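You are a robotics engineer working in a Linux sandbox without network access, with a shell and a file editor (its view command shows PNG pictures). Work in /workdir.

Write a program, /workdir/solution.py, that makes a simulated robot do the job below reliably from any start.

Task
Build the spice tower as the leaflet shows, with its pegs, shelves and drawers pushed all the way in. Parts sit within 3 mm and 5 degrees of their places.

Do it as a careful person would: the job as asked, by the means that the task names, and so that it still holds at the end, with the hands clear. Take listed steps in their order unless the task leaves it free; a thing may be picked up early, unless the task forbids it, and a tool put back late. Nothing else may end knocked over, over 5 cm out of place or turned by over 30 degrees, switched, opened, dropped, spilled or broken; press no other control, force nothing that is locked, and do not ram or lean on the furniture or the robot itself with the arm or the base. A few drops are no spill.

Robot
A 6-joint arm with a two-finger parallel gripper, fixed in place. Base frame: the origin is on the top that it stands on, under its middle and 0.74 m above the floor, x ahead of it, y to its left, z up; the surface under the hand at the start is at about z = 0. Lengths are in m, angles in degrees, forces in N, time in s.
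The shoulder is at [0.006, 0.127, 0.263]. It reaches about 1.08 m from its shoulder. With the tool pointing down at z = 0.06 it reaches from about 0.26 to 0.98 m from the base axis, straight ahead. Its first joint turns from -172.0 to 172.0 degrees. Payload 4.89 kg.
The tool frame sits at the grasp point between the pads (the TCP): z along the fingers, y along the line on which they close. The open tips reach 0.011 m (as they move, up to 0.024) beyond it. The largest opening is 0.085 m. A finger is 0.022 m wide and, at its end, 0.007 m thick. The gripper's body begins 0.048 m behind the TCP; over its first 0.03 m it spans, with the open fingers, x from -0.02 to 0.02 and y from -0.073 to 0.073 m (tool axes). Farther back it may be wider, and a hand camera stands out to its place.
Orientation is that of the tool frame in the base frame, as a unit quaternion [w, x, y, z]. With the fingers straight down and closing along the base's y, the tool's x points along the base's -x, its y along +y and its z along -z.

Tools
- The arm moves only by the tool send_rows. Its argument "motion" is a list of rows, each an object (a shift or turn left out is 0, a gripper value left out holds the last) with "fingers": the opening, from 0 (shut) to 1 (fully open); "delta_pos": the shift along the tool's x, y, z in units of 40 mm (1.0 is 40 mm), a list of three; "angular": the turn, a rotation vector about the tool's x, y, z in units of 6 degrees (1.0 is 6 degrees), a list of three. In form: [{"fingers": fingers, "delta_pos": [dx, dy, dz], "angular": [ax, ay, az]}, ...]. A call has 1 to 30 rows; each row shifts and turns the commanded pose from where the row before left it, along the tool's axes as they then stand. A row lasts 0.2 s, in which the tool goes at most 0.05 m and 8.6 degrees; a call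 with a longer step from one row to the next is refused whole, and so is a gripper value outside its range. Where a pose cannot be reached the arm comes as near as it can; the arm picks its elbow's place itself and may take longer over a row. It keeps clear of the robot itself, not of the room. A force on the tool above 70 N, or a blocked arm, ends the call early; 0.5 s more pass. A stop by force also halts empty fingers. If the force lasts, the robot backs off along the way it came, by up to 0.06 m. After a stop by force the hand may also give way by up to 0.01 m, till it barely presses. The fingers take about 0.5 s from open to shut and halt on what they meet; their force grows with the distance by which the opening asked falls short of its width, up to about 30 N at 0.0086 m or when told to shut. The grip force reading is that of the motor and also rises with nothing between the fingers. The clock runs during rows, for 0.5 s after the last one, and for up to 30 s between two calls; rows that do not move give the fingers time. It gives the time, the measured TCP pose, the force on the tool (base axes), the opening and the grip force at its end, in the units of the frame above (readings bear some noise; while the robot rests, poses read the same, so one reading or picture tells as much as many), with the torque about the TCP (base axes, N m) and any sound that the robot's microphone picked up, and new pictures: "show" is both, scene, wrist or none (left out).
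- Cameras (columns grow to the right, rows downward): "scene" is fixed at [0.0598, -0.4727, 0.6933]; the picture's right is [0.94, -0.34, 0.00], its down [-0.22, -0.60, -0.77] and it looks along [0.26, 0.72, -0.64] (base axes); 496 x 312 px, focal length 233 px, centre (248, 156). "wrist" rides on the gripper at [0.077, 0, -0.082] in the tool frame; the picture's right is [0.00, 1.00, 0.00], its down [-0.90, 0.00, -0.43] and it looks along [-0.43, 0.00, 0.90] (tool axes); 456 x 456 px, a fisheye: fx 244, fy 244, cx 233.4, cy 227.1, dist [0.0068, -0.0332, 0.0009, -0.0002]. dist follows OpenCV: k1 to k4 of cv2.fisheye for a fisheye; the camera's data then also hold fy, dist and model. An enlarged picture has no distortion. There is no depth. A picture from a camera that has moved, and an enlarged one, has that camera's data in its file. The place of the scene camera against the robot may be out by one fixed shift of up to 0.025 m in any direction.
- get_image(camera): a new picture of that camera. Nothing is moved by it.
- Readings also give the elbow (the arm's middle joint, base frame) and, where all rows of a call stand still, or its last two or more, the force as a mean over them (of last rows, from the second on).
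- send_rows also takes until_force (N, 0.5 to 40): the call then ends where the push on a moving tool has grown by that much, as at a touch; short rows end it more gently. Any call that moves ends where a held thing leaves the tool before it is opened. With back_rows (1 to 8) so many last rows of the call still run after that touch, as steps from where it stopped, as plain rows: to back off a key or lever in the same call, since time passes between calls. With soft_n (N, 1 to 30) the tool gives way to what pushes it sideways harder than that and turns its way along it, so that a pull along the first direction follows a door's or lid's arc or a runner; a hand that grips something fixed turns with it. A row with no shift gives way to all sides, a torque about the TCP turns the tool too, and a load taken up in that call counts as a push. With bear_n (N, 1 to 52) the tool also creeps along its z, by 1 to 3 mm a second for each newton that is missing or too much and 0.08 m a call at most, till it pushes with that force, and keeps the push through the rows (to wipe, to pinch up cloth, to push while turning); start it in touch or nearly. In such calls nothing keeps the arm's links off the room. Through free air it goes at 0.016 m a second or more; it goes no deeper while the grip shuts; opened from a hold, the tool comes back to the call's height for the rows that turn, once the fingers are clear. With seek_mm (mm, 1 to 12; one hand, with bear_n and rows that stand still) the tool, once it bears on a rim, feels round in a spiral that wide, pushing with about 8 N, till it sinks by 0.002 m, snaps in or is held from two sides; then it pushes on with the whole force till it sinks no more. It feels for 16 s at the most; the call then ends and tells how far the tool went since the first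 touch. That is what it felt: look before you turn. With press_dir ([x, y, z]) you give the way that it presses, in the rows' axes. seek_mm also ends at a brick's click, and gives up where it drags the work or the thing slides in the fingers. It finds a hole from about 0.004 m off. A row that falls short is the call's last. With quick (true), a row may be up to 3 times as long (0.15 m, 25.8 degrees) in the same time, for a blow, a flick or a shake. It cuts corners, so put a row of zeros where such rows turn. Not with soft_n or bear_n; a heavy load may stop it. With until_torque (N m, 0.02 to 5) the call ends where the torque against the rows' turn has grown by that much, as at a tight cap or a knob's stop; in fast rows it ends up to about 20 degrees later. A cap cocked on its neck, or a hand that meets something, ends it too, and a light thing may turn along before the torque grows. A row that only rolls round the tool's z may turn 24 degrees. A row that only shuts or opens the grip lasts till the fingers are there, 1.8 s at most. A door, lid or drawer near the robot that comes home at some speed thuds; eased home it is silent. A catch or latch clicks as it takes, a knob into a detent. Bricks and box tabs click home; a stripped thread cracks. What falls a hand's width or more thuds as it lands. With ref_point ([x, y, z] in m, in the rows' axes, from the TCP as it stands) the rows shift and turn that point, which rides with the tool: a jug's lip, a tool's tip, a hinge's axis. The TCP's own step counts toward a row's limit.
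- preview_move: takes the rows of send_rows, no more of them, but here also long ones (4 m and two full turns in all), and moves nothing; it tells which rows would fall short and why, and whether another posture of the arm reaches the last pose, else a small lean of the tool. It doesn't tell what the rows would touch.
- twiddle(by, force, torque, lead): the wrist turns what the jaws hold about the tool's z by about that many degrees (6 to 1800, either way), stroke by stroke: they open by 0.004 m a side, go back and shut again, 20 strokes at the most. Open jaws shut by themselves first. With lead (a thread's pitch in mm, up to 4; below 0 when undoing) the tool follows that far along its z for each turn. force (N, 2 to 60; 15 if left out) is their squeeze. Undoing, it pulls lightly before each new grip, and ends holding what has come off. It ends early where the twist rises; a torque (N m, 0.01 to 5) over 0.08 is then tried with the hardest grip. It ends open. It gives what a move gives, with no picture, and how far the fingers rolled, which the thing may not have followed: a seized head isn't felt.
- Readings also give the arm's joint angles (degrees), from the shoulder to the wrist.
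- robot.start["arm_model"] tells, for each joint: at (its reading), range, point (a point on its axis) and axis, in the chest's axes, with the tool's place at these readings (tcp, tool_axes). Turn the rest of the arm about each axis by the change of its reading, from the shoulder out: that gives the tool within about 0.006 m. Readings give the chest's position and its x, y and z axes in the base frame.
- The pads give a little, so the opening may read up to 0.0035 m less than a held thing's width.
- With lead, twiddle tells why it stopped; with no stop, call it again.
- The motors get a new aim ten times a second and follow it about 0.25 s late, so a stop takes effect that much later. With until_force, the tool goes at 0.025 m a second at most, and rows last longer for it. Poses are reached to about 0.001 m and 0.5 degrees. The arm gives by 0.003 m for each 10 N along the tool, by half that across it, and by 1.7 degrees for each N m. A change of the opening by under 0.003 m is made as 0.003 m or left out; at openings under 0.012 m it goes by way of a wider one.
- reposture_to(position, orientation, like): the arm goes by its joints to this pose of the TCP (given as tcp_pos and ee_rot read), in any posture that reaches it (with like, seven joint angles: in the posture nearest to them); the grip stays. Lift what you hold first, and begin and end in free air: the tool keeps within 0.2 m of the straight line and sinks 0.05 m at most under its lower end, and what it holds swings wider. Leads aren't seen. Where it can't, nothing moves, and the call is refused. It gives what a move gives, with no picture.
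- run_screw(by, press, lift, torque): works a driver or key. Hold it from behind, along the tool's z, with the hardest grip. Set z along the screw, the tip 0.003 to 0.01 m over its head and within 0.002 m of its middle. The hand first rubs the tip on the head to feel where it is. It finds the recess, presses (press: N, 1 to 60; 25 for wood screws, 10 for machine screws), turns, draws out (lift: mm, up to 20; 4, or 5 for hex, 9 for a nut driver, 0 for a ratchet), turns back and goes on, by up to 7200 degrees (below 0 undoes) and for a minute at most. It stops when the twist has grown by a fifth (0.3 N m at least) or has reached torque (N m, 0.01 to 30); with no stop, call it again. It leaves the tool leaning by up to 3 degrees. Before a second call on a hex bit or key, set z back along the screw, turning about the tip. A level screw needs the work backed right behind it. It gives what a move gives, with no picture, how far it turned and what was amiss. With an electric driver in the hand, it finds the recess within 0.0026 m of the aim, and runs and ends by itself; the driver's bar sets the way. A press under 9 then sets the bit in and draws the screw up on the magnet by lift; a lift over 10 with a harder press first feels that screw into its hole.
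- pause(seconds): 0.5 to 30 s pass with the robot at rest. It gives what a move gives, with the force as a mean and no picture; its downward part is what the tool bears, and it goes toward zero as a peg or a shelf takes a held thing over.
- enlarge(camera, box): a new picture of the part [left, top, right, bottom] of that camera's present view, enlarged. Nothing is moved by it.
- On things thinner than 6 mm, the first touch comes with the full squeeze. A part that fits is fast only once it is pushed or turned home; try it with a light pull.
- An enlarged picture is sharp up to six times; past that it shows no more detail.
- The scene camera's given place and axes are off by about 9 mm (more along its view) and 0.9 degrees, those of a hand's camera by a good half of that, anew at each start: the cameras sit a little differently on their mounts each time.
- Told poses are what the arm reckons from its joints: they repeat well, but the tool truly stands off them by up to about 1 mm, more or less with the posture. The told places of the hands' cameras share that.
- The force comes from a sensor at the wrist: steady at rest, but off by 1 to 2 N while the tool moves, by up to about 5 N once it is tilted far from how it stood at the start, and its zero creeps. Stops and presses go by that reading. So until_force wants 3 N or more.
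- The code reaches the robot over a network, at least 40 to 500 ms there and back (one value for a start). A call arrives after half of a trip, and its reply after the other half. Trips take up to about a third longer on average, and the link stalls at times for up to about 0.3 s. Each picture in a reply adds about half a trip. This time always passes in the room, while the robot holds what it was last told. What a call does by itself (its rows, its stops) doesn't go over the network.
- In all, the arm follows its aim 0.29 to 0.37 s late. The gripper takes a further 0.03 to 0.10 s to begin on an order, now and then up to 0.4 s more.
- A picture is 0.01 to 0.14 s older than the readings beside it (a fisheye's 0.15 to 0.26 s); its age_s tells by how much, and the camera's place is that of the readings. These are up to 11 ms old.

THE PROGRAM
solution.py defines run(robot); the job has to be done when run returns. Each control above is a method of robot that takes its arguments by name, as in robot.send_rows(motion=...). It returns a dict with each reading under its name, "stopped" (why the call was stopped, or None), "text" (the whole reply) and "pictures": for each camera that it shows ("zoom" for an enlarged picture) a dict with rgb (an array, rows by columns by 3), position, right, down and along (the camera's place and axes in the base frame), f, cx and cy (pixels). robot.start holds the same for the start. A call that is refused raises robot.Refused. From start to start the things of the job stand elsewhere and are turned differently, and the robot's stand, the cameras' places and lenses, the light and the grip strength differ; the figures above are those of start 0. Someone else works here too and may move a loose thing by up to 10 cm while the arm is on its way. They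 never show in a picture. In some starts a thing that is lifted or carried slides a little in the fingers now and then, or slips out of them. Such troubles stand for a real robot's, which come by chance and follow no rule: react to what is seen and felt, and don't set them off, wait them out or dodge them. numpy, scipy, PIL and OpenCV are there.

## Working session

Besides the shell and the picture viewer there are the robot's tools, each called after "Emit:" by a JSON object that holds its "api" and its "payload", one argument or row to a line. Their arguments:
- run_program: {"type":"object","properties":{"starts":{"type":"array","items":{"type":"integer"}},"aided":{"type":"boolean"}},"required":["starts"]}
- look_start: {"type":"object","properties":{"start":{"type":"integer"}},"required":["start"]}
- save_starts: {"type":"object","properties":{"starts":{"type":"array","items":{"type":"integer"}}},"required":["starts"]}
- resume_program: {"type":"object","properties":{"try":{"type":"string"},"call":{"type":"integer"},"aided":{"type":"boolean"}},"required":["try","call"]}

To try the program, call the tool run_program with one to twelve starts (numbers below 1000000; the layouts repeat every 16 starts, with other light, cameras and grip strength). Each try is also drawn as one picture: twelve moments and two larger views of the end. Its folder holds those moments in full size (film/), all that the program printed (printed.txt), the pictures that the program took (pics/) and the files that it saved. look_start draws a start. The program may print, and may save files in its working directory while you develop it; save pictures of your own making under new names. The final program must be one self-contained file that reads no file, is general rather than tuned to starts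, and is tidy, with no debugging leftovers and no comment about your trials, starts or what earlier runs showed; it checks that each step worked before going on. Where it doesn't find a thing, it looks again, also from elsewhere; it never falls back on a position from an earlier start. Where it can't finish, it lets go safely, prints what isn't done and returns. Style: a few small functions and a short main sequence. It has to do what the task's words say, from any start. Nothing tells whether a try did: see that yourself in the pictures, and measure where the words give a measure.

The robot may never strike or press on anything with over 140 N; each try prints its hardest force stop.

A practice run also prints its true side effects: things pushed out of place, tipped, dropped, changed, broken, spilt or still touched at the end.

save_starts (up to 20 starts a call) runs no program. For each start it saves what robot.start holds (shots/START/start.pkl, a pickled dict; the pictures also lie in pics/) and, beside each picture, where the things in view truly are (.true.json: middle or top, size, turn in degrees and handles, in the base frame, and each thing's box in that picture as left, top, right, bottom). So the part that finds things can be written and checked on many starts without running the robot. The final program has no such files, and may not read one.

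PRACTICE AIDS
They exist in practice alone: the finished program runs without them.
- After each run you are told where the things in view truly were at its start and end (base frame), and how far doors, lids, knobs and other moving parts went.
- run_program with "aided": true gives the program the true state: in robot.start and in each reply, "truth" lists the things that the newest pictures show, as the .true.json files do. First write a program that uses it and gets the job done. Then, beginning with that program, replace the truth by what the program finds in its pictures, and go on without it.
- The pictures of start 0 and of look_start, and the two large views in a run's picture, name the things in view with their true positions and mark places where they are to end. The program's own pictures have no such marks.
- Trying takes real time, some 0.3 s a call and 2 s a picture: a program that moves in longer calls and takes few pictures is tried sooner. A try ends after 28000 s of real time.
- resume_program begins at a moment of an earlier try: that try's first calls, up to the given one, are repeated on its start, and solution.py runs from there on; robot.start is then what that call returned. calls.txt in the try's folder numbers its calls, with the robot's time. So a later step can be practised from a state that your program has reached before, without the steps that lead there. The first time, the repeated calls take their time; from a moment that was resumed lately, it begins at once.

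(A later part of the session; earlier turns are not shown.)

```bash
cd /workdir && cat src/a_* src/b_* src/c_*
```

```text
"""Builds the spice tower: base, sides, top, pegs, shelves and drawers, in the leaflet's order.

Lengths are in mm and angles in degrees; a pose is a 4 x 4 matrix. Every thing is a union of
convex pieces. That one model serves to find it in the pictures, to measure it on the table and
in the hand, and to keep the arm clear of it.
"""
import itertools
from contextlib import suppress
from copy import copy
from dataclasses import dataclass, field, replace
from functools import lru_cache

import cv2
import numpy as np
from numpy.linalg import inv, norm
from scipy.optimize import least_squares
from scipy.spatial import ConvexHull
from scipy.spatial.transform import Rotation


class Setback(Exception):
    """A step did not work out and has to be looked at again. The graver it is, the sooner the step is given up."""

    def __init__(self, text, gravity=1):
        super().__init__(text)
        self.gravity = gravity


# ---------------------------------------------------------------- geometry

def shift(x=0.0, y=0.0, z=0.0):
    pose = np.eye(4)
    pose[:3, 3] = x, y, z
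    return pose


def step(change):
    """The pose that a shift and a rotation vector, six numbers, stand for."""
    pose = shift(*change[:3])
    pose[:3, :3] = cv2.Rodrigues(np.radians(np.array(change[3:], float)))[0]
    return pose


def turn(x=0.0, y=0.0, z=0.0):
    return step([0, 0, 0, x, y, z])


def between(start, end):
    """The six numbers that lead from one pose to another, in the axes of the first."""
    change = inv(start) @ end
    return np.r_[change[:3, 3], Rotation.from_matrix(change[:3, :3]).as_rotvec(degrees=True)]


def apply(pose, points):
    return np.asarray(points, float) @ pose[:3, :3].T + pose[:3, 3]


def unit(vectors):
    return vectors / (norm(vectors, axis=-1, keepdims=True) + 1e-12)


def outside(values, low, high):
    """How far the values lie beyond these bounds."""
    return values - np.minimum(np.maximum(values, low), high)


def heading(pose):
    return np.degrees(np.arctan2(pose[1, 0] - pose[0, 1], pose[0, 0] + pose[1, 1]))


def tilt(pose):
    return np.degrees(np.arccos(min(pose[2, 2], 1)))


def swung(pose, point, rotation):
    """The pose turned about the point by a rotation vector."""
    return shift(*point) @ turn(*rotation) @ shift(*-point) @ pose


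def levelled(pose):
    """The pose set flat on the table."""
    return shift(*pose[:2, 3]) @ turn(z=heading(pose))


def box(*spans):
    """Corners of a box. A span is a half width or a tuple of coordinates."""
    spans = [span if isinstance(span, tuple) else (-span, span) for span in spans]
    return np.array(list(itertools.product(*spans)), float)


def drum(*rings, sides=12):
    """Corners of a body of revolution about z, given as (radius, height) rings."""
    angles = np.arange(sides) * 2 * np.pi / sides
    return np.vstack([np.c_[r * np.cos(angles), r * np.sin(angles), np.full(sides, z)] for r, z in rings])


def hull(*corners):
    return np.vstack(corners)


def pair(*pieces):
    """The pieces together with their copies mirrored in x."""
    return [piece * [side, 1, 1] for piece in pieces for side in (1, -1)]


class Shape:
    """A union of convex pieces, with points and their directions along its true edges."""

    def __init__(self, pieces, spacing):
        hulls = [ConvexHull(piece) for piece in pieces]
        self.pieces, self.bounds = pieces, [(piece.min(0)[:, None], piece.max(0)[:, None]) for piece in pieces]
        self.planes = [np.unique(h.equations.round(6), axis=0) for h in hulls]
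        self.corners = np.vstack(pieces)
        self.low, self.high = self.corners.min(0), self.corners.max(0)
        self.middle, self.radius = (self.low + self.high) / 2, norm(self.high - self.low) / 2
        points, ways = [], []
        for piece, h in zip(pieces, hulls):
            for face, corner in itertools.product(range(len(h.simplices)), range(3)):
                other = h.neighbors[face, corner]
                if other > face and h.equations[face, :3] @ h.equations[other, :3] < 0.9999:
                    a, b = piece[np.delete(h.simplices[face], corner)]
                    count = max(1, round(norm(b - a) / spacing))
                    points += [a + (b - a) * (k + 0.5) / count for k in range(count)]
                    ways += [unit(b - a)] * count
        points, ways = np.array(points), np.array(ways)
        across = unit(np.cross(ways, [0.27, 0.53, 0.8]))
        ring = [points + 0.1 * (np.cos(a) * across + np.sin(a) * np.cross(ways, across))
                for a in np.arange(24) * np.pi / 12 + 0.01]
        filled = (self.distance(np.vstack(ring)) < 1e-4).reshape(24, -1).mean(0)
        true_edge = (abs(filled - 0.5) > 0.06) & (filled < 0.95)
        self.points, self.ways = points[true_edge], ways[true_edge]

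    def distance(self, points):
        """How far the points are outside, at least; negative inside."""
        nearest, columns = np.inf, np.ascontiguousarray(points.T)
        for (low, high), planes in zip(self.bounds, self.planes):
            by_planes = (planes[:, :3] @ columns + planes[:, 3:]).max(0)
            by_box = norm(outside(columns, low, high), axis=0)
            nearest = np.minimum(nearest, np.where(by_box > 0, np.maximum(by_planes, by_box), by_planes))
        return nearest

    def foot(self, pose):
        return apply(pose, self.corners)[:, 2].min()

    def set_on(self, pose, height):
        """The pose moved up or down till its lowest point is at the height."""
        return shift(z=height - self.foot(pose)) @ pose

    def hides(self, points, eye, grow):
        """Which of the points the shape, grown by a margin, hides from the eye."""
        def cuts(planes, some):
            slope = planes[:, :3] @ (eye - points[some]).T + 1e-9
            share = (grow - planes[:, :3] @ points[some].T - planes[:, 3:]) / slope
            return np.where(slope < 0, share, 0).max(0, initial=0) < np.where(slope > 0, share, 1).min(0, initial=1)

        hidden = cuts(np.c_[np.vstack([np.eye(3), -np.eye(3)]), np.r_[-self.high, self.low]], slice(None))
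        if hidden.any():
            hidden[hidden] = np.any([cuts(planes, hidden) for planes in self.planes], axis=0)
        return hidden


# ---------------------------------------------------------------- the robot's build

DOWN = turn(y=180)
LENS = shift(77, 0, -82) @ turn(y=-25.5)
SHOULDER = np.array([60.0, 0.0, 263.0])
UPPER_ARM, FOREARM, WRIST_OFFSET, WRIST_LINK, TOOL_LENGTH = 425, 392, 134, 100, 242
JOINT_RANGES = np.array([[-165, 165], [-45, 105], [14, 155], [-60, 265], [20, 160], [-172, 172]])
LEEWAY = 7    # how far a joint may pass the range that is planned with


def fingertips(width):
    """How far the tips reach beyond the TCP at this opening."""
    return 11 + 0.922 * (np.sqrt(57 ** 2 - (width / 2 - 5) ** 2) - 42.9)


@lru_cache(maxsize=None)
def hand_shape(width, with_camera=True):
    tip, pad = fingertips(width), width / 2
    knuckle = (55 + width * 0.085, -63 - width * 0.28)
    finger = [box((pad, pad + 7), 11, (tip - 37.5, tip)),
              hull(box((pad + 7, pad + 13), 7.5, (tip - 6,)), box((pad + 7, pad + 14), 7.5, (tip - 38,))),
              hull(box((pad + 2, pad + 14), 7.5, (tip - 38,)), box((pad + 2, pad + 32), 7.5, (tip - 57, tip - 46))),
              hull(box((pad + 2, pad + 13), 19.5, (tip - 50, tip - 39)), box((7, 19), 19.5, (-83, -71))),
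              hull(box((pad + 19, pad + 32), 13.5, (tip - 57, tip - 46)),
                   box((knuckle[0] - 8, knuckle[0] + 8), 13.5, (knuckle[1] - 8, knuckle[1] + 8)))]
    body = [hull(box(20, 14, (-52,)), box(20, 38, (-80, -62))), drum((38, -72), (38, -145)), box((-60, -36), 24, (-175, -105))]
    camera = [hull(box((36,), 8, (-140, -120)), box((76,), 8, (-112, -96))), apply(LENS, box(16, 16, (-32, -5)))]
    return Shape([piece[:, [1, 0, 2]] for piece in pair(*finger)] + body + camera * with_camera, 6)


def pad_shape(width):
    """The faces that the bright plates behind the pads' rubber turn to the camera."""
    tip = fingertips(width)
    face = box((width / 2 + 1.3, width / 2 + 6.5), (11.1, 11.3), (tip - 37, tip - 2.9))
    return Shape([piece[:, [1, 0, 2]] for piece in pair(face)], 1)


def joints_for(pose, slack=0):
    """The joint angles that put the TCP at the pose, or None if they are out of range by more than the slack."""
    along = pose[:3, 2]
    wrist = pose[:3, 3] - TOOL_LENGTH * along - SHOULDER
    if norm(wrist[:2]) < WRIST_OFFSET + 40 - slack:
        return None
    pan = np.arctan2(wrist[1], wrist[0]) - np.arcsin(WRIST_OFFSET / norm(wrist[:2]))
    outward, sideways = np.array([np.cos(pan), np.sin(pan), 0]), np.array([-np.sin(pan), np.cos(pan), 0])
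    link = unit(np.cross(along, sideways))
    far, high = (wrist - WRIST_LINK * link) @ outward, wrist[2] - WRIST_LINK * link[2]
    cosine = (far ** 2 + high ** 2 - UPPER_ARM ** 2 - FOREARM ** 2) / (2 * UPPER_ARM * FOREARM)
    elbow = np.arccos(np.clip(cosine, -1, 1))
    lift = np.arctan2(far, high) - np.arctan2(FOREARM * np.sin(elbow), UPPER_ARM + FOREARM * np.cos(elbow))
    joints = np.degrees([pan, lift, elbow, lift + elbow - np.arctan2(-link[2], link @ outward),
                         np.arccos(np.clip(along @ sideways, -1, 1)),
                         np.arctan2(pose[:3, 0] @ np.cross(link, along), -pose[:3, 0] @ link)])
    return joints if abs(outside(joints, *JOINT_RANGES.T)).max() <= slack else None


def arm_frames(joints):
    """The frames of upper arm, forearm, wrist and tool at these joint angles."""
    upper = shift(*SHOULDER) @ turn(z=joints[0]) @ turn(y=joints[1])
    fore = upper @ shift(z=UPPER_ARM) @ turn(y=joints[2])
    wrist = fore @ shift(z=FOREARM) @ turn(y=-joints[3])
    tool = wrist @ shift(WRIST_LINK, WRIST_OFFSET) @ turn(x=90 - joints[4]) @ DOWN @ shift(z=TOOL_LENGTH)
    return upper, fore, wrist, tool @ turn(z=joints[5])


ARM_RODS = [(0, (0, 90, 0), (0, 160, 0), 93), (0, (0, 138, 0), (0, 138, 400), 72),    # frame, ends, radius to keep free
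            (1, (0, 50, 0), (0, 160, 0), 93), (1, (0, 15, 0), (0, 15, 110), 70), (1, (0, 7, 0), (0, 7, 390), 62),
            (2, (0, -13, 0), (0, 27, 0), 69), (2, (0, 27, 0), (0, 127, 0), 62), (2, (-10, 134, 0), (110, 134, 0), 62),
            (3, (0, 0, -262), (0, 0, -160), 59)]
ARM_BALLS = [(frame, np.linspace(start, end, 2 + int(norm(np.subtract(end, start)) / 30)), radius)
             for frame, start, end, radius in ARM_RODS]


# ---------------------------------------------------------------- the kit

@dataclass(eq=False)
class Grip:
    pose: np.ndarray         # the tool in the part's frame
    width: float
    opening: float
    final: bool = False      # the part can be fitted with it; the others only serve to lay it anew
    swivels: bool = False    # the part has to hang upright from it, or it turns between the pads


@dataclass(eq=False)
class Kind:
    shape: Shape
    paint: dict                                 # points on and around it, by their tint
    lies: tuple = (shift(),)                    # the turns by which it may lie; it is only laid in the first four
    grips: list = field(default_factory=list)   # the best first
    entry: tuple = (0, 0, 0)                    # its way from the mouth of its seat to its place
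    lift: float = 0                             # how much higher than its place it is carried in
    pushed: float = 0                           # how much of that way may be left to a push
    pushes: list = field(default_factory=list)  # grips that only touch it, to push it home
    drops: tuple = ((0, 0, 0),)                 # the heights, and tilts about the tool's x and y, to let it go at
    floors: tuple = (0, 8)                      # the heights of what it may lie on
    distinct: float = 0.16                      # the support from which it counts as seen in the hand


@dataclass(eq=False)
class Thing:
    name: str
    kind: Kind
    pose: np.ndarray
    lost: bool = False                         # it is no longer at this pose
    tries: list = field(default_factory=list)  # the grips that were tried on it, each with where it lay

    @property
    def middle(self):
        return apply(self.pose, self.kind.shape.middle)


def grips(spot, width, bite, leans, flips=(0,), play=10, final=True, swivels=False):
    """Grips that close along the y of spot, which lies bite deep between the pads.

    Unleaned, the tool comes down the z of spot; unflipped, its camera is towards -x.
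    """
    return [Grip(spot @ turn(y=lean) @ turn(z=flip) @ DOWN @ shift(z=bite - fingertips(width)),
                 width, width + play, final, swivels) for lean in leans for flip in flips]


def pushes(spot, width, postures):
    """Ways to push along the x of spot with the leading corners of the fingertips, by lean and flip."""
    return [Grip(spot @ turn(y=lean) @ turn(z=flip) @ DOWN @ shift(-11 if flip else 11, 0, -fingertips(width)), width, width)
            for lean, flip in postures]


def plate(x, y, z, slot):
    """A plate with the two slots for the sides."""
    return [box(x, (-y, -slot), z), box(x, (slot, y), z), box(26.9, slot, z), *pair(box((39.1, x), slot, z))]


ALONG_X = turn(z=90)
BOTH = (0, 180)
FROM_THE_FRONT = ((-38, 0), (-50, 0), (-62, 180))

BASE = Kind(Shape(plate(61.8, 57.8, (0.4, 25.5), 25.5), 3),
            {'brown': box((-51, -15, 15, 51), (-46, -15, 15, 46), (25.5,))},
            grips=grips(shift(z=26) @ ALONG_X, 54, 6, [0], BOTH, play=5))

SIDE = Kind(Shape([box((-6, 2), 43, (0, 164)), *[box((2, 6), 43, z) for z in ((0, 49), (58, 107), (116, 164))],
                   hull(box(6, 25, (-14.5, 0)), box(4, 23, (-17,))),
                   box(6, 16, (164, 173.6)), box(6, (5.4, 16), (173.6, 184)), box(6, (-16, -5.4), (173.6, 184)),
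                   hull(box(6, 16, (184, 195)), box(4, 12, (200,)))], 3),
            {'brown': hull(box((-2,), 43, (10, 35, 70, 95, 130, 155)), box(6, 25, (25, 82, 140)))},
            tuple(turn(x=90) @ turn(z=roll) for roll in (0, 180, 90, -90, 30, -30, 150, -150, 60, -60, 120, -120)),
            [grip for lean in (-45, -55, -35, -65, -75) for edge in BOTH
             for grip in grips(turn(z=edge) @ shift(0, -24, 144) @ ALONG_X, 12, 17.5, [lean])]
            + grips(shift(z=186) @ ALONG_X, 12, 9, (45, -45, 60, -60, 30, -30, 75, -75), BOTH, play=8)
            + [grip for x, z, lean in ((3.8, 175, 45), (5.5, 172, 30), (1.5, 177, 60)) for face in BOTH
               for grip in grips(turn(z=face) @ shift(x, 0, z), 32, 0, [lean], BOTH, 14, swivels=True)]
            + [grip for z, width, lean in ((180, 32, 90), (180, 32, 75), (180, 32, 105), (-12, 50, 100)) for face in BOTH
               for grip in grips(turn(z=face) @ shift(11 * abs(np.cos(np.radians(lean))) - 4, 0, z),
                                 width, 0, [lean], BOTH, 14, False)],
            entry=(0, 0, -17), floors=(0, 8, 24), distinct=0.2)

TOP = Kind(Shape(plate(58, 52, (0, 9.3), 16.6) + [drum((6, 9.3), (6, 22)), drum((6, 21), (11, 24), (11, 34), (7, 38))], 3),
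           {'brown': box((-48, -20, 20, 48), (-42, -25, 25, 42), (0, 9.3))}, (shift(), turn(x=148), turn(y=151)),
           [grip for lean in (0, -15, 15) for yaw in (0, 15, -15)
            for grip in grips(shift(z=29) @ turn(z=yaw), 22, 13, [lean], BOTH, play=20)]
           + [grip for yaw in range(0, 360, 45) for grip in grips(shift(z=29) @ turn(z=yaw), 22, 10, [-30], BOTH, 20, False)]
           + [grip for yaw, edge in ((0, 58), (90, 52), (180, 58), (270, 52))
              for grip in grips(turn(z=yaw) @ shift(edge, 0, 4.6) @ turn(y=90) @ ALONG_X,
                                9.3, 14, (0, 25, -25), BOTH, 20, False)],
           entry=(0, 0, -36), drops=((0, 0, 0), (0, 28, 0), (0, -28, 0)))

ALL_LEANS = range(-180, 180, 15)
PEG = Kind(Shape([box((-18.4, -4.3), 6.8, (0.5, 17.6)), hull(box((-4.3, 12), 5, (0, 9)), box((19,), 3.3, (2, 7)))], 1.5),
           {'black': hull(box((-15, -8), 3, (0.5, 17.6)), box((0, 5, 10), 2, (0, 9)), box((-15, -8), 6.8, (4, 13)),
                          box((0, 5, 10), 5, (4.5,)), box((19,), 1, (4.5,)))},
           (shift(), turn(x=90), turn(x=-90), turn(y=-90), turn(x=180), turn(y=24) @ turn(x=180)),
           [grip for x, z, bite, lean in ((-17, 9, 6, 0), (-17, 11, 4, -15), (-15, 11, 3, -30), (-14, 12, 3, -45))
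            for grip in grips(shift(x, 0, z), 14, bite, [lean], BOTH, play=12)]
           + grips(shift(0, 0, 4.5) @ ALONG_X, 38, 2, range(-180, 180, 90), BOTH, play=10, final=False)
           + grips(shift(0, 0, 4.5) @ ALONG_X, 38, -0.5, [lean for lean in ALL_LEANS if lean % 90], BOTH, play=10, final=False)
           + [grip for bite in (1, -3.5) for roll, width in ((0, 14), (90, 18))
              for grip in grips(shift(-11.5, 0, 9) @ turn(x=roll), width, bite, ALL_LEANS, BOTH, play=10, final=False)],
           entry=(23, 0, 0), lift=0.5, pushed=17, pushes=pushes(shift(-19, 0, 5.5), 0, itertools.product((-10, -25, 0), BOTH)),
           drops=tuple(itertools.product((0, 3.5, 7), (0,), (0, 15, -15))), distinct=0.06)

SHELF = Kind(Shape([box(33.8, (-45.8, -38), 3.8), hull(box(30.5, (-38, 42), 3.8), box(28.7, (46,), 2))], 3),
             {'pale': box((-22, 0, 22), (-28, 0, 20, 38), 3.8), 'brown': box((-27, -9, 9, 27), (-42,), 3.8)}, (shift(),),
             grips(shift(0, -39, 0) @ ALONG_X, 68, 7, [-30, -20], play=12)
             + grips(shift(0, -37, 2) @ ALONG_X, 68, 1, [-22], play=12)
             + [grip for bite in (2.5, -0.5) for y, width in ((-10, 61.4), (12, 61.4), (-36, 68), (32, 61.4))
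                for grip in grips(shift(0, y, 0) @ ALONG_X, width, bite, (0, 20, -20, 40, -40), BOTH, play=10, final=False)],
             entry=(0, 84, 0), lift=0.5, pushed=42, pushes=pushes(shift(y=-46) @ ALONG_X, 26, FROM_THE_FRONT),
             floors=(0, 8, 20), distinct=0.13)

KNOB = shift(z=16) @ turn(x=-90)
DRAWER = Kind(Shape([box(33.6, (-36.5, -28.8), (0.3, 47.5)), *pair(box((22.9, 26.1), (-28.8, 48.5), (0.3, 44.4))),
                     box(22.9, (-28.8, 48.5), (0.3, 4.5)), hull(box(26.1, (48.5,), (0.3, 44.4)), box(24, (53.8,), (2, 42.2))),
                     apply(KNOB, drum((4, -47.3), (4, -36.5))), apply(KNOB, drum((8, -52.7), (8, -47.3)))], 3),
              {}, (shift(), turn(x=-90), turn(y=90), turn(y=-90), turn(y=180)),
              grips(shift(0, -34, 34) @ ALONG_X, 68, 12, [-35, -25], play=8)
              + grips(shift(0, -33, 34) @ ALONG_X, 68, 12, [0, -15, 15, 30], BOTH, play=8, final=False)
              + grips(shift(0, -33, 38), 8, 8, [0, -20, 20, -35, 35, -47, 47], BOTH, play=14, final=False)
              + grips(shift(0, 30, 32) @ ALONG_X, 53, 12, [0, 20, 35, -20], BOTH, play=12, final=False)
              + [grip for x, y, width in ((0, 42, 53), (24.5, 36, 3.3), (-24.5, 36, 3.3), (24.5, -12, 3.3), (-24.5, -12, 3.3))
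                 for grip in grips(shift(x, y, 37) @ ALONG_X, width, 6, [38, -38], BOTH, play=12, final=False)]
              + [grip for roll, reach, width in ((0, 10, 68), (90, 20, 47.5), (-90, 20, 47.5), (180, 10, 68))
                 for grip in grips(shift(0, -33, 24) @ turn(y=roll) @ shift(z=reach) @ ALONG_X, width, 8,
                                   [-45, -30, -60, 0, -90], BOTH, play=12, final=False)]
              + [grip for roll, width in ((0, 53), (90, 44.4), (-90, 44.4), (180, 53))
                 for grip in grips(shift(0, 41, 22) @ turn(y=roll) @ ALONG_X, width, 6, [45, 62, 90], BOTH, play=12, final=False)],
              entry=(0, 83, 0), lift=1.5, pushed=36, pushes=pushes(shift(0, -37, 18) @ ALONG_X, 26, FROM_THE_FRONT))

FRONT = hull(box((-28, -14, 0, 14, 28), (-33,), (0.3, 47.5)), box((-26, -16, 16, 26), (-36.5,), (8, 20)),
             box(33.6, (-33,), (8, 24, 40)))
DRAWERS = {colour: replace(DRAWER, paint={colour: FRONT}) for colour in ('green', 'yellow', 'blue')}

SHEET = shift(0, -96, 2) @ turn(x=-30)
LEAFLET = Kind(Shape([apply(SHEET, box(210, (0, 3), (0, 302))), box(204, (-92, 95), (0, 2)),
                      *pair(hull(box((120, 122), (-90, 86), (2,)), box((120, 122), (22,), (200,))))], 10),
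               {'white': apply(SHEET, hull(box(203, (0,), (8, 100, 200, 294)), box((-120, -40, 40, 120), (0,), (6, 296)))),
                'pale': hull(box((-200, -100, 0, 100, 200), (-112,), (0,)), box(228, (-90,), (0,)),
                             apply(SHEET, box(225, (0,), (100, 200)))),
                'brown': apply(SHEET, hull(box((130, 178), (0,), (42, 98)), box((-150,), (0,), (195,))))},
               grips=grips(SHEET @ shift(0, 1.5, 290), 3, 15, [0, -20, 20], BOTH, play=34), floors=(0,))

SLAB = box(125, 122.5, (0, 8))
GROUND = Shape([box(123, 120.5, (-40, 8))], 20)    # a board with the table under it
RACKS = {'panel board': Shape([box(x, (y - 15, y + 15), (8, 24)) for x in ((-72, -54), (34, 52)) for y in (40, 92)], 8),
         'drawer board': Shape(pair(box((35, 75), (54, 63), (8, 20)), box((35, 75), (90, 100), (8, 20))), 8)}
BOARDS = {name: Kind(Shape([SLAB, *rack.pieces], 8), {}) for name, rack in RACKS.items()}
PACKED_BOARDS = {
    'panel board': Kind(Shape([SLAB] + [box((-91, 73), (y - 6, y + 6), (8, 94)) for y in (40, 92)], 8),
                        {'white': hull(box(117, (-110, -80, -50, -20, 10, 66, 115), (8,)),
                                       box((-80, -40, 0, 40, 80), (-115, 0, 115), (8,))),
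                         'brown': box((-80, -50, -20, 10, 40, 65), (40, 92), (94,))}, floors=(0,)),
    'drawer board': Kind(Shape([SLAB, *pair(box((24, 86), (27, 119), (20, 28)))]
                               + [piece + (x, -63, 8) for piece in DRAWER.shape.pieces[:5] for x in (-89, -1)], 8),
                         {'white': hull(box(105, (20, 50, 80, 110), (8,)), box((0,), (30, 60, 90, 115), (8,)),
                                        box((50, 80, 115), (-115, -60, 0), (8,))),
                          'pale': box((-72, -38, 38, 72), (50, 80, 108), (28,))},
                         floors=(0,))}

ON_BOARD = {    # the parts that come on each board, and the spots of those that are held by its rack or tray
    'panel board': (('top', None), ('side', (-9, 40, 51)), ('side', (-9, 92, 51)), ('peg', None), ('peg', None)),
    'drawer board': (('shelf', (-55, 73, 24)), ('shelf', (55, 73, 24)),
                     ('blue drawer', (-89, -63, 32)), ('green drawer', (-1, -63, 32)), ('yellow drawer', None))}

FORECOURT = Shape([box(60, (-215, -58), (0, 70))], 10)    # the room before the base through which the lowest drawer goes in

STAND = Kind(Shape([box((-135, 155), (-220, 155), (0, 100)), box((-135, -65), (-210, -140), (100, 1200))], 100), {})

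PLAN = [('side', SIDE, shift(-33, 0, 26)), ('side', SIDE, shift(33, 0, 26) @ turn(z=180)),
        ('top', TOP, shift(z=190)),
        ('peg', PEG, shift(-35, 0, 200)), ('peg', PEG, shift(35, 0, 200) @ turn(z=180)),
        ('shelf', SHELF, shift(0, -5, 79)), ('shelf', SHELF, shift(0, -5, 137)),
        *[(f'{colour} drawer', DRAWERS[colour], shift(0, -14, z)) for colour, z in zip(DRAWERS, (26, 83, 141))]]


@lru_cache(maxsize=None)
def assembly(count):
    """The base with so many parts of the plan in their places, as one kind of thing."""
    parts = [(BASE, shift())] + [(kind, place) for _, kind, place in PLAN[:count]]
    return Kind(Shape([apply(place, piece) for kind, place in parts for piece in kind.shape.pieces], 3),
                {'brown': np.vstack([apply(place, kind.paint['brown']) for kind, place in parts[:4]])}, floors=(0,))


class Tower:
    """The base, and the parts that are in it with their poses against it."""

    def __init__(self, base):
        self.base, self.parts = base, {}
        self.done = 0    # so many steps of the plan have been seen to be done

    def stand_at(self, pose):
        self.base.pose = pose
        for thing, place in self.parts.items():
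            thing.pose = pose @ place

    def add(self, thing):
        self.parts[thing] = inv(self.base.pose) @ thing.pose
```

```bash
cd /workdir && cat src/d_* src/f_*
```

```text
# ---------------------------------------------------------------- moving

SAFE_HEIGHT, ELBOW_ROOM = 300, 220    # below that height the arm stays so near to the things of the job
ROOMY = 28                            # the clearance that is kept on the way
HUB = shift(520, -150, 520) @ turn(z=-15) @ DOWN


class Arm:
    """Moves the tool clear of the things it knows of, and keeps track of what it holds."""

    def __init__(self, robot):
        self.robot, self.reply = robot, robot.start
        self.aim = self.haven = self.pose           # where the tool was sent last, and last within the joints' ranges
        self.things = [Thing('stand', STAND, shift())]
        self.load = self.grip = self.hold = None    # the held thing, its grip, and its pose in the tool frame

    @property
    def pose(self):
        pose = shift(*np.multiply(self.reply['tcp_pos'], 1000))
        pose[:3, :3] = Rotation.from_quat(np.roll(self.reply['ee_rot'], -1)).as_matrix()
        return pose

    @property
    def width(self):
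        return self.reply['grip_width'] * 1000

    @property
    def force(self):
        return np.array(self.reply['contact_force'])

    def known(self, *but):
        """The things that lie about in known places."""
        return [thing for thing in self.things if not thing.lost and thing not in (self.load, *but)]

    def mistrust(self, point, reach):
        """Takes note that the loose things within reach of the point may have been moved."""
        for thing in self.known():
            near = thing.kind.shape.distance(apply(inv(thing.pose), [point]))[0] < reach
            thing.lost = near and thing.name not in (*BOARDS, 'stand')

    def clearance(self, pose, width=None, ignore=None, laden=False):
        """The least gap between the robot at this tool pose and the things, safety margins taken off."""
        joints = joints_for(pose, LEEWAY)
        if joints is None:
            return -np.inf
        hand = hand_shape(round(self.width if width is None else width))
        frames = arm_frames(joints)
        points = [apply(pose, hand.points)] + [apply(frames[k], centres) for k, centres, _ in ARM_BALLS]
        margins = [0.5 + 0.06 * (hand.high[2] - hand.points[:, 2])] \
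            + [np.full(len(centres), radius) for _, centres, radius in ARM_BALLS]
        if laden and self.load:
            points.append(apply(pose @ self.hold, self.load.kind.shape.points[::3]))
            margins.append(np.zeros(len(points[-1])))
        points, margins = np.vstack(points), np.concatenate(margins)
        gap, astray = min(50, (points[:, 2] - margins).min()), points[:, 2] - margins < SAFE_HEIGHT
        if gap < -5:
            return gap
        for thing in self.things:
            shape, local = thing.kind.shape, thing.pose[:3, :3].T @ (points - thing.pose[:3, 3]).T
            beyond = outside(local, shape.low[:, None], shape.high[:, None])
            astray &= norm(thing.pose[:2, :3] @ beyond, axis=0) + margins > ELBOW_ROOM
            near = norm(beyond, axis=0) - margins < max(gap, 0.1)
            if thing not in (self.load, ignore) and near.any():
                gap = min(gap, (shape.distance(local.T[near]) - margins[near]).min())
        return min(gap, (points[astray, 2] - margins[astray] - SAFE_HEIGHT).min(initial=gap))

    def follow(self, poses, rest=2, **options):
        """Sends the poses as rows and rests for some more. False if the arm was stopped, fell short or met something."""
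        poses = [*poses, *[poses[-1]] * rest]
        for rows in np.array_split(poses, -(-len(poses) // 30)):
            changes = [between(a, b).round(4) for a, b in zip([self.aim, *rows], rows)]
            self.reply = self.robot.send_rows(
                motion=[{'delta_pos': list(c[:3] / 40), 'angular': list(c[3:] / 6)} for c in changes], **options)
            error = between(rows[-1], self.pose)    # rows add up unseen, so the reckoned aim is drawn to the readings
            self.aim = rows[-1] @ step(error * (1 if self.reply['stopped'] or norm(error) > 1.2 else 0.4))
            if joints_for(self.aim, LEEWAY) is not None:
                self.haven = self.aim
            if self.load and (self.width < 1.5 or 'left the tool' in (self.reply['stopped'] or '')):
                thing = self.release()
                thing.pose, thing.lost = thing.kind.shape.set_on(thing.pose, 0), True
                raise Setback(f'the {thing.name} slipped out of the fingers')
            if self.reply['stopped'] or norm(error) > 8 or 'leant' in self.reply['text']:
                return False
        return True

    def slide(self, goals, speed=100, **options):
        """Goes straight to the goal, or through each of several, at the speed in mm/s."""
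        poses = [self.aim]
        for goal in np.reshape(goals, (-1, 4, 4)):
            start, change = poses[-1], between(poses[-1], goal)
            count = int(max(norm(change[:3]) * 5 / speed, norm(change[3:]) / 5.5)) + 1
            poses += [start @ step(change * (k + 1) / count) for k in range(count)]
        return self.follow(poses[1:], **options)

    def leeway(self, pose):
        """The clearance of the robot with its load. A load that swivels also has to stay about as upright as it is."""
        gap = self.clearance(pose, laden=True)
        if self.load and self.grip.swivels:
            gap = min(gap, 3 * (tilt(self.aim @ self.hold) + 20 - tilt(pose @ self.hold)))
        return gap

    def risk(self, way, ends, limit=np.inf):
        """How much too near the way comes to things, summed up till it passes the limit.

        The ends, each a pose with its clearance, may be tight; away from them more and more room is asked for.
        """
        least, risk = min(0, *(gap - 3 for _, gap in ends)), 0 if way else np.inf
        for k in np.argsort(-abs(np.arange(len(way)) - len(way) / 2)):
            wanted = min(ROOMY, *(gap - 3 + norm(between(end, way[k])) / 2 for end, gap in ends))
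            gap = self.leeway(way[k])
            if least < gap < 22:    # so near, a thing could stand between two rows
                gap = min(gap, *(self.leeway(way[k] @ step(between(way[k], way[j]) / 3))
                                 for j in (k - 1, k + 1) if 0 <= j < len(way)))
            risk += max(wanted - gap, 0) ** 2 if gap > least else np.inf
            if risk >= limit:
                break
        return risk

    def way_out(self, pose):
        """The pose, or one a little way off, from which the tool can best be raised."""
        ends = [(pose, self.clearance(pose, laden=True))]
        moves = [(0, 0, 0), (0, 0, -60), (0, 0, -130),
                 *[turn(z=yaw)[:3, 0] * far - (0, 0, 10) for far in (25, 70) for yaw in range(0, 360, 45)]]
        return min((pose @ shift(*move) for move in moves),
                   key=lambda out: max(self.risk(joint_way([pose, *climb(out, 380)]), ends), 200))

    def toll(self, way):
        """What speaks against a free way: its length, and how far a load could fall from it, above all near the table's edge."""
        if not way or not self.load:
            return 4 * len(way)
        shape, poses = self.load.kind.shape, np.array(way) @ self.hold
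        margins = inland(self, poses[:, :3] @ np.r_[shape.middle, 1])
        falls = (1 + (1 - margins / 60).clip(0)) @ [shape.foot(pose) for pose in poses]
        return 6 * len(way) + falls / 12 + norm((margins + 10).clip(max=0)) ** 2 / 15

    def ways(self, start, end, goal):
        """Ways to the goal that pass these two poses, those with the least toll first."""
        options = routes(start, end, self.load and self.grip)
        if self.load and not self.grip.swivels:
            centre = next(thing.middle for thing in self.things if thing.kind is BASE)
            options = [*options, *detours(start, end, self.hold, self.load.kind.shape, centre)]
        ways = (joint_way([self.aim, *knots, goal]) for knots in options)
        return sorted(ways, key=self.toll) if self.load else ways

    def way_to(self, goal):
        """A short, low way to the goal that is well clear of everything, else the safest; None if there is none."""
        ends = [(pose, self.clearance(pose, laden=True)) for pose in (self.aim, goal)]
        best, lowest = None, np.inf
        for out in (np.copy, self.way_out) if all(np.isfinite(gap) for _, gap in ends) else ():
            for way in self.ways(out(self.aim), out(goal), goal):
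                toll = self.toll(way)
                risk = self.risk(way, ends, lowest - toll)
                if risk + toll < lowest:
                    best, lowest = way, risk + toll
                    if risk < 40:
                        return way
            if best and lowest - self.toll(best) < 600:
                break
        return best

    def travel(self, goal):
        way = self.way_to(goal)
        if not way:
            raise Setback('there is no clear way for the arm')
        self.go(way)

    def go(self, way):
        """Follows a way that should be free. After a knock it backs off, and trusts nothing nearby to be in its place."""
        start = self.aim
        if not self.follow(way):
            here = np.argmin([norm(between(self.pose, pose)) for pose in way])
            self.mistrust(self.pose[:3, 3], 150)
            self.slide([start, *way][here::-1][:3], 60)
            raise Setback('the arm was stopped on its way', 5)

    def recover(self):
        """Comes back from a pose at the very end of the arm's reach."""
        if self.haven is not self.aim:
            self.slide(self.haven, 40)

    def fingers(self, opening):
        self.reply = self.robot.send_rows(motion=[{'fingers': min(opening / 85, 1)}])

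    def release(self):
        """Takes note that the load is no longer held, and gives it."""
        thing, self.load = self.load, None
        thing.pose = self.pose @ self.hold
        return thing


def raised(pose, height):
    """The pose lifted to the height, and drawn in towards the shoulder as far as it needs to be."""
    lifted = shift(z=max(0, height - pose[2, 3])) @ pose
    inward = unit((SHOULDER - pose[:3, 3]) * [1, 1, 0])
    options = (shift(*inward * distance) @ lifted for distance in range(0, 300, 25))
    return next((option for option in options if joints_for(option, LEEWAY - 2) is not None), pose)


def climb(pose, height):
    return [pose] + [raised(pose, z) for z in np.arange(height, pose[2, 3], -90)[::-1]]


def routes(start, end, grip):
    """Lists of poses to pass between two, from low to high.

    A load is kept low and over the straight line if possible; one that swivels is only turned about the vertical.
    """
    shares = np.arange(1, 8) / 8
    for height in (0, 100, 170, 240, 310, 380, 450, 520):
        up, down = climb(start, height), climb(end, height)
        if grip and grip.swivels:
            angle, across = heading(down[-1] @ inv(up[-1])), (down[-1] - up[-1])[:3, 3]
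            for whole in (angle, angle - 360 * np.sign(angle)):
                yield up + [shift(*across * share) @ swung(up[-1], up[-1][:3, 3], (0, 0, whole * share))
                            for share in shares] + down[::-1]
        elif grip:
            tools = [arm_frames(joints)[3] for joints in np.linspace(joints_for(start, LEEWAY), joints_for(end, LEEWAY), 5)[1:4]]
            arch = [raised(shift(*(start + (end - start) * share - tool)[:3, 3]) @ tool, height)
                    for share, tool in zip(shares[1::2], tools)]
            for ends in sorted({min(height, 130), height}):
                yield climb(start, ends) + arch + climb(end, ends)[::-1]
        yield up + down[::-1]
    for height in (380, 520):
        yield climb(start, height) + [HUB] + climb(end, height)[::-1]


def detours(start, end, hold, shape, centre):
    """Lists of poses that take a load round the centre near the table, and raise it only at the end."""
    first, last = (complex(*(apply(pose @ hold, shape.middle) - centre)[:2]) for pose in (start, end))
    joints, shares = [joints_for(pose, LEEWAY) for pose in (start, end)], np.linspace(0, 1, 9)
    angle = np.angle(last / first)
    sweeps = (0, angle, angle - 2 * np.pi * np.sign(angle))
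    for turning in (shares, 2 * shares, 2 * shares - 1):
        lies = [arm_frames(joints[0] + (joints[1] - joints[0]) * share)[3] @ hold for share in turning.clip(0, 1)]
        for height, radius, sweep in itertools.product((35, 85, 125), (140, 175, 210), sweeps):
            track = np.linspace(abs(first), abs(last), 9).clip(radius) * np.exp(1j * (np.angle(first) + sweep * shares))
            tools = [shift(*centre[:2] + (spot.real, spot.imag)) @ lying(shape, lie, height) @ inv(hold)
                     for spot, lie in zip(track, lies)]
            up, down = height - shape.foot(start @ hold), shape.foot(end @ hold) - height
            if all(joints_for(tool, LEEWAY - 4) is not None for tool in tools):
                yield [start, shift(z=max(up, 0)) @ start, *tools,
                       shift(z=max(down, 0)) @ tools[-1], shift(z=max(-down, 0)) @ end, end]


def joint_way(poses):
    """Tool poses, a row apart, along straight lines in joint space; it starts and ends gently."""
    knots = [joints_for(pose, LEEWAY) for pose in poses]
    if any(knot is None for knot in knots):
        return []
    joints = np.vstack([np.linspace(a, b, 2 + int(abs(b - a).max() / 6)) for a, b in zip(knots, knots[1:])])
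    tools = [arm_frames(q)[3] for q in joints]
    changes = np.array([between(a, b) for a, b in zip(tools, tools[1:])])
    effort = np.r_[0, np.cumsum(np.maximum(norm(changes[:, :3], axis=1) / 42, norm(changes[:, 3:], axis=1) / 7.2))]
    paces = np.ones(int(effort[-1]) + 3)
    paces[[0, -1]] = 0.5
    marks = np.cumsum(paces) / paces.sum() * effort[-1]
    return [arm_frames([np.interp(mark, effort, column) for column in joints.T])[3] for mark in marks]




# ---------------------------------------------------------------- looking

ALL_ROUND = range(0, 360, 20)
SURE, LIKELY = 0.32, 0.2     # the ratings of a thing that is found from close by, and from far off
PLAIN, FAINT = 0.16, 0.11    # the support for a thing that is measured, or just there
SHADED = 0.06                # and for one that shows only its dark edge in the tower


class Eyes:
    """Takes the wrist camera to things, finds them and measures them."""

    def __init__(self, arm):
        data = arm.reply['pictures']['wrist']
        told = shift(*np.multiply(data['position'], 1000))
        told[:3, :3] = Rotation.from_matrix(np.c_[data['right'], data['down'], data['along']]).as_matrix()
        self.arm, self.camera = arm, Camera(inv(arm.pose) @ told, SWIVEL_SIGMAS)
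        self.first = Picture(data, self.camera, arm.pose, arm.width)

    def picture(self, points=None):
        """The whole view, or the part of it that has these points, enlarged."""
        arm, size = self.arm, len(self.first.tones)
        if points is None:
            data = arm.robot.get_image(camera='wrist')['pictures']['wrist']
        else:
            pixels = self.first.pixels(apply(self.first.tool @ inv(arm.pose), points)).clip(0, size)
            distance = norm(apply(inv(arm.pose @ LENS), points), axis=1).mean()
            half = min(max(np.ptp(pixels, axis=0).max() / 2 + 10, 50 * self.first.focal / distance), 160)
            middle = ((pixels.min(0) + pixels.max(0)) / 2).clip(half, size - half)
            data = arm.robot.enlarge(camera='wrist',
                                     box=[int(v) for v in np.r_[middle - half, middle + half]])['pictures']['zoom']
        return Picture(data, self.camera, arm.pose, arm.width)

    def around(self, *but):
        """The things in known places, the load among them."""
        arm = self.arm
        return arm.known(*but) + ([] if arm.load in (None, *but) else [replace(arm.load, pose=arm.pose @ arm.hold)])

    def go_to_see(self, target, distance, slants, yaws, earlier, room):
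        """Takes the camera to the nearest free place with a new view of the target. False if there is none."""
        arm, now = self.arm, joints_for(self.arm.aim, 30)
        options = []
        for (rank, slant), yaw in itertools.product(enumerate(slants), yaws):
            lens = shift(*target) @ turn(z=yaw) @ turn(y=-slant) @ DOWN @ shift(z=-distance) @ turn(y=-12)
            joints = joints_for(lens @ inv(LENS))
            fresh = all(unit(lens[:3, 3] - target) @ unit(picture.eye - target) < 0.86 for picture in earlier)
            if joints is not None and fresh:
                options.append((abs(joints - now).max() + 70 * rank, lens))
        for _, lens in sorted(options, key=lambda option: option[0]):
            hidden = any(shape.hides(apply(inv(pose), [target]), apply(inv(pose), lens[:3, 3]), 3)[0]
                         for shape, pose in scenery(arm.known()) if not encloses(shape, pose, target))
            tool = lens @ inv(LENS)
            if not hidden and arm.clearance(tool, laden=True) > room and (way := arm.way_to(tool)):
                arm.go(way)
                return True
        return False

    def views(self, target, radius, distance, count=2, slants=(25, 12, 40, 55), yaws=ALL_ROUND):
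        """Pictures of all within the radius of the target, from different sides."""
        pictures = []
        while len(pictures) < count and any(self.go_to_see(target, distance + more, slants, yaws, pictures, room)
                                            for room in ([15] if pictures else [15, 2]) for more in (0, 80, 160)):
            across = np.array([self.arm.pose[:3, 1],
                               np.cross(self.arm.pose[:3, 1], unit(target - apply(self.arm.pose, LENS[:3, 3])))])
            pictures.append(self.picture(target + radius * np.vstack([across, -across])))
        return pictures

    def wide_views(self, spot):
        return self.views(spot * [1, 1, 0], 215, 380, slants=(12, 25, 40))

    def leads(self, thing, spot, pictures):
        """The likeliest places for the thing in wide views of the spot."""
        matches = recognise(thing.kind, pictures, spot, 200, self.around()) if pictures else []
        return [apply(pose, thing.kind.shape.middle) for _, pose in apart(thing.kind.shape, matches)[:3]]

    def spot(self, thing, place, reach=45, askew=False):
        """Looks for a lost thing from close by. True if it lies within reach of this place."""
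        radius = thing.kind.shape.radius
        yaws = heading(thing.pose) + 90 + np.arange(-60, 61, 20) if thing.kind is LEAFLET else ALL_ROUND
        pictures = self.views(place, radius + reach, radius + 170, yaws=yaws)
        matches = recognise(thing.kind, pictures, place, reach, self.around(), askew) if pictures else []
        if matches and matches[0][0] > SURE:
            shape, pose = thing.kind.shape, settled(thing.kind, matches[0][1])
            floor = min(thing.kind.floors[:2], key=lambda height: abs(height - shape.foot(pose)))
            thing.pose, thing.lost = shape.set_on(pose, max(shape.foot(pose), floor - 0.5)), False
            for other in self.arm.known(thing):
                other.lost = other.name not in BOARDS and other.kind is not STAND \
                    and collide(shape, thing.pose, other.kind.shape, other.pose)
        return not thing.lost

    def find(self, thing):
        """Measures the thing where it was last; if it is gone, searches around there and then all over the work."""
        last = thing.middle.clip(max=(np.inf, np.inf, thing.kind.shape.radius / 2))
        thing.lost = True
        if self.spot(thing, last, 65):
            return
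        for spot in [last] + [other.middle for other in self.arm.things if other.kind in (BASE, *BOARDS.values())]:
            if any(self.spot(thing, place) for place in self.leads(thing, spot, self.wide_views(spot))):
                return
        for base in [other for other in self.arm.known() if other.kind is BASE]:
            if any(self.spot(thing, apply(base.pose @ turn(z=yaw), (85, 0, 10)), 75) for yaw in range(0, 360, 90)):
                return
        around = [last] + [last + 105 * turn(z=yaw)[:3, 0] for yaw in range(0, 360, 60)]
        if thing.name not in ('leaflet', 'tower') and any(self.spot(thing, place, 65, askew=True) for place in around):
            return
        self.arm.mistrust(last, 250)
        raise Setback(f'the {thing.name} is nowhere to be seen', 3)

    def find_front(self, base):
        """Turns the base's frame so that the label is at its front."""
        faces, reds = [base.pose, base.pose @ turn(z=180)], []
        for face in faces:
            yaws = heading(face) + 90 + np.array([0, -25, 25])
            pictures = self.views(apply(face, [0, -57, 13]), 70, 230, 1, (55, 42, 30), yaws)
            middle, ends = ([(picture.colours(apply(face, box(xs, (-58,), (8, 13, 18)))) @ HUES)[:, 2].mean()
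                             for picture in pictures]
                            for xs in (tuple(range(-22, 23, 4)), (-50, -42, -34, 34, 42, 50)))
            reds.append(middle[0] - ends[0] if pictures else -0.06)
        if abs(reds[0] - reds[1]) < 0.03:
            raise Setback('the label of the base cannot be made out')
        base.pose = levelled(faces[np.argmin(reds)])

    def confirm(self, thing):
        """Checks from where the hand stands that the thing has not been moved, and measures it anew."""
        shape = thing.kind.shape
        picture = self.picture(apply(thing.pose, shape.corners))
        doubt = doubt_at_rest(shape, thing.pose, 1.5, 1.5, 0.7, 0.7, 0.7, 1.5)
        match = fit(shape, thing.pose, doubt, [picture], scenery(self.around(thing)))
        if match.seen and match.support < FAINT:
            thing.lost = True
            raise Setback(f'the {thing.name} is not where it was')
        thing.pose = match.pose

    def measure_hold(self):
        """Measures how the load sits in the fingers; it may have slid down or swivelled. False if it cannot be made out."""
        arm, shape = self.arm, self.arm.load.kind.shape
        picture = self.picture(apply(arm.pose @ arm.hold, shape.corners))
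        pads = inv(arm.hold) @ shift(z=fingertips(arm.width) - 8)
        down = np.r_[pads[:3, :3] @ (arm.pose[2, :3] * (1, 0, 1)), 0, 0, 0]
        loose = min(shape.radius / 60, 1)    # small things have no leverage to turn in the fingers
        doubts = [doubt_about(pads, play, 0.5, play, *loose ** 2 * np.array([cocked, swivel, cocked]) + 0.1)
                  + np.outer(down, down) * slide ** 2
                  for play, slide, swivel, cocked in ((0.6, 0, 1.5, 0.8), (0.6, 8, 1, 0.8), (1, 0, 3, 3),
                                                      (1, 0, 7, 1), (4, 6, 9, 2))]
        guesses = [arm.pose @ arm.hold @ pads @ turn(y=angle) @ inv(pads)
                   for angle in (range(-45, 46, 15) if arm.grip.swivels else [0])]
        match = max((fit_plainest(shape, guess, doubts, [picture], scenery(self.around(arm.load))) for guess in guesses),
                    key=lambda match: match.support)
        seen = match.support > arm.load.kind.distinct
        if seen:
            arm.hold = inv(arm.pose) @ match.pose
        return seen

    def measure_tower(self, tower, picture=None, spreads=(1, 5)):
        """Measures where the tower stands, as seen from where the hand is now. False if it cannot be made out."""
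        shape, guess = assembly(tower.done).shape, levelled(tower.base.pose)
        picture = picture or self.picture(apply(guess, shape.corners))
        others = scenery(self.around(tower.base, *list(tower.parts)[:tower.done]))
        doubts = [np.diag(np.square([spread, spread, 0.3, 0.1, 0.1, spread / 2]))
                  + doubt_about(inv(guess) @ picture.tool, *ARM_SIGMAS) for spread in spreads]
        match = fit_plainest(shape, guess, doubts, [picture], others)
        if match.support > PLAIN:
            tower.stand_at(match.pose)
        return match.support > PLAIN

    def measure_sway(self, tower, place):
        """Measures how far the tower's top is pushed over along the x of this place; infinite if it cannot be made out."""
        top = next(thing for thing in tower.parts if thing.kind is TOP)
        upright = tower.base.pose @ place @ shift(-place[:3, 0] @ place[:3, 3], 0, -10)
        doubt = np.diag(np.square([5, 0.7, 0.5, 0.3, 0.3, 0.5]))
        match = fit(TOP.shape, upright @ shift(4), doubt, [self.picture(apply(upright, TOP.shape.corners))],
                    scenery(self.around(top)))
        return max(between(upright, match.pose)[0], 0) if match.support > PLAIN else np.inf

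    def find_tower(self, tower):
        """Finds the tower as a whole; it may have been pushed about."""
        was, members = tower.base.pose, (tower.base, *tower.parts)
        whole = Thing('tower', assembly(tower.done), was)
        for member in members:
            member.lost = True
        self.find(whole)
        for member in members:
            member.lost = False
        tower.stand_at(min((levelled(whole.pose @ turn(z=yaw)) for yaw in BOTH), key=lambda pose: norm(between(was, pose)[3:])))

    def inspect(self, tower, thing):
        """Measures how a part sits in the tower."""
        kind, way = thing.kind, unit(np.array(thing.kind.entry, float))
        if way[1]:
            yaws = heading(tower.base.pose) + 90 + np.arange(-40, 41, 20)
            pictures = self.views(apply(thing.pose, kind.shape.middle * (0, 0, 1) - 50 * way),
                                  110, 270, 2, (55, 45, 65, 35), yaws)
        else:
            pictures = self.views(thing.middle, 110, 270)
        if not pictures:
            raise Setback(f'there is no view of the {thing.name}')
        stands = []
        for picture in pictures:
            if not self.measure_tower(tower, picture):
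                tower.base.lost = True
                raise Setback('the tower is not where it was')
            stands.append(tower.base.pose)
        for picture, stand in zip(pictures, stands):
            picture.tool = tower.base.pose @ inv(stand) @ picture.tool
        doubts = [np.diag(np.square([*0.7 + spread * abs(way), 1, 1, 1])) for spread in (2, 8)]
        match = fit_plainest(kind.shape, thing.pose, doubts, pictures, scenery(self.around(thing)))
        if match.support < (SHADED if kind is SHELF else PLAIN):
            del tower.parts[thing]
            thing.lost = True
            raise Setback(f'the {thing.name} is not in its place')
        thing.pose = match.pose
        tower.add(thing)
```

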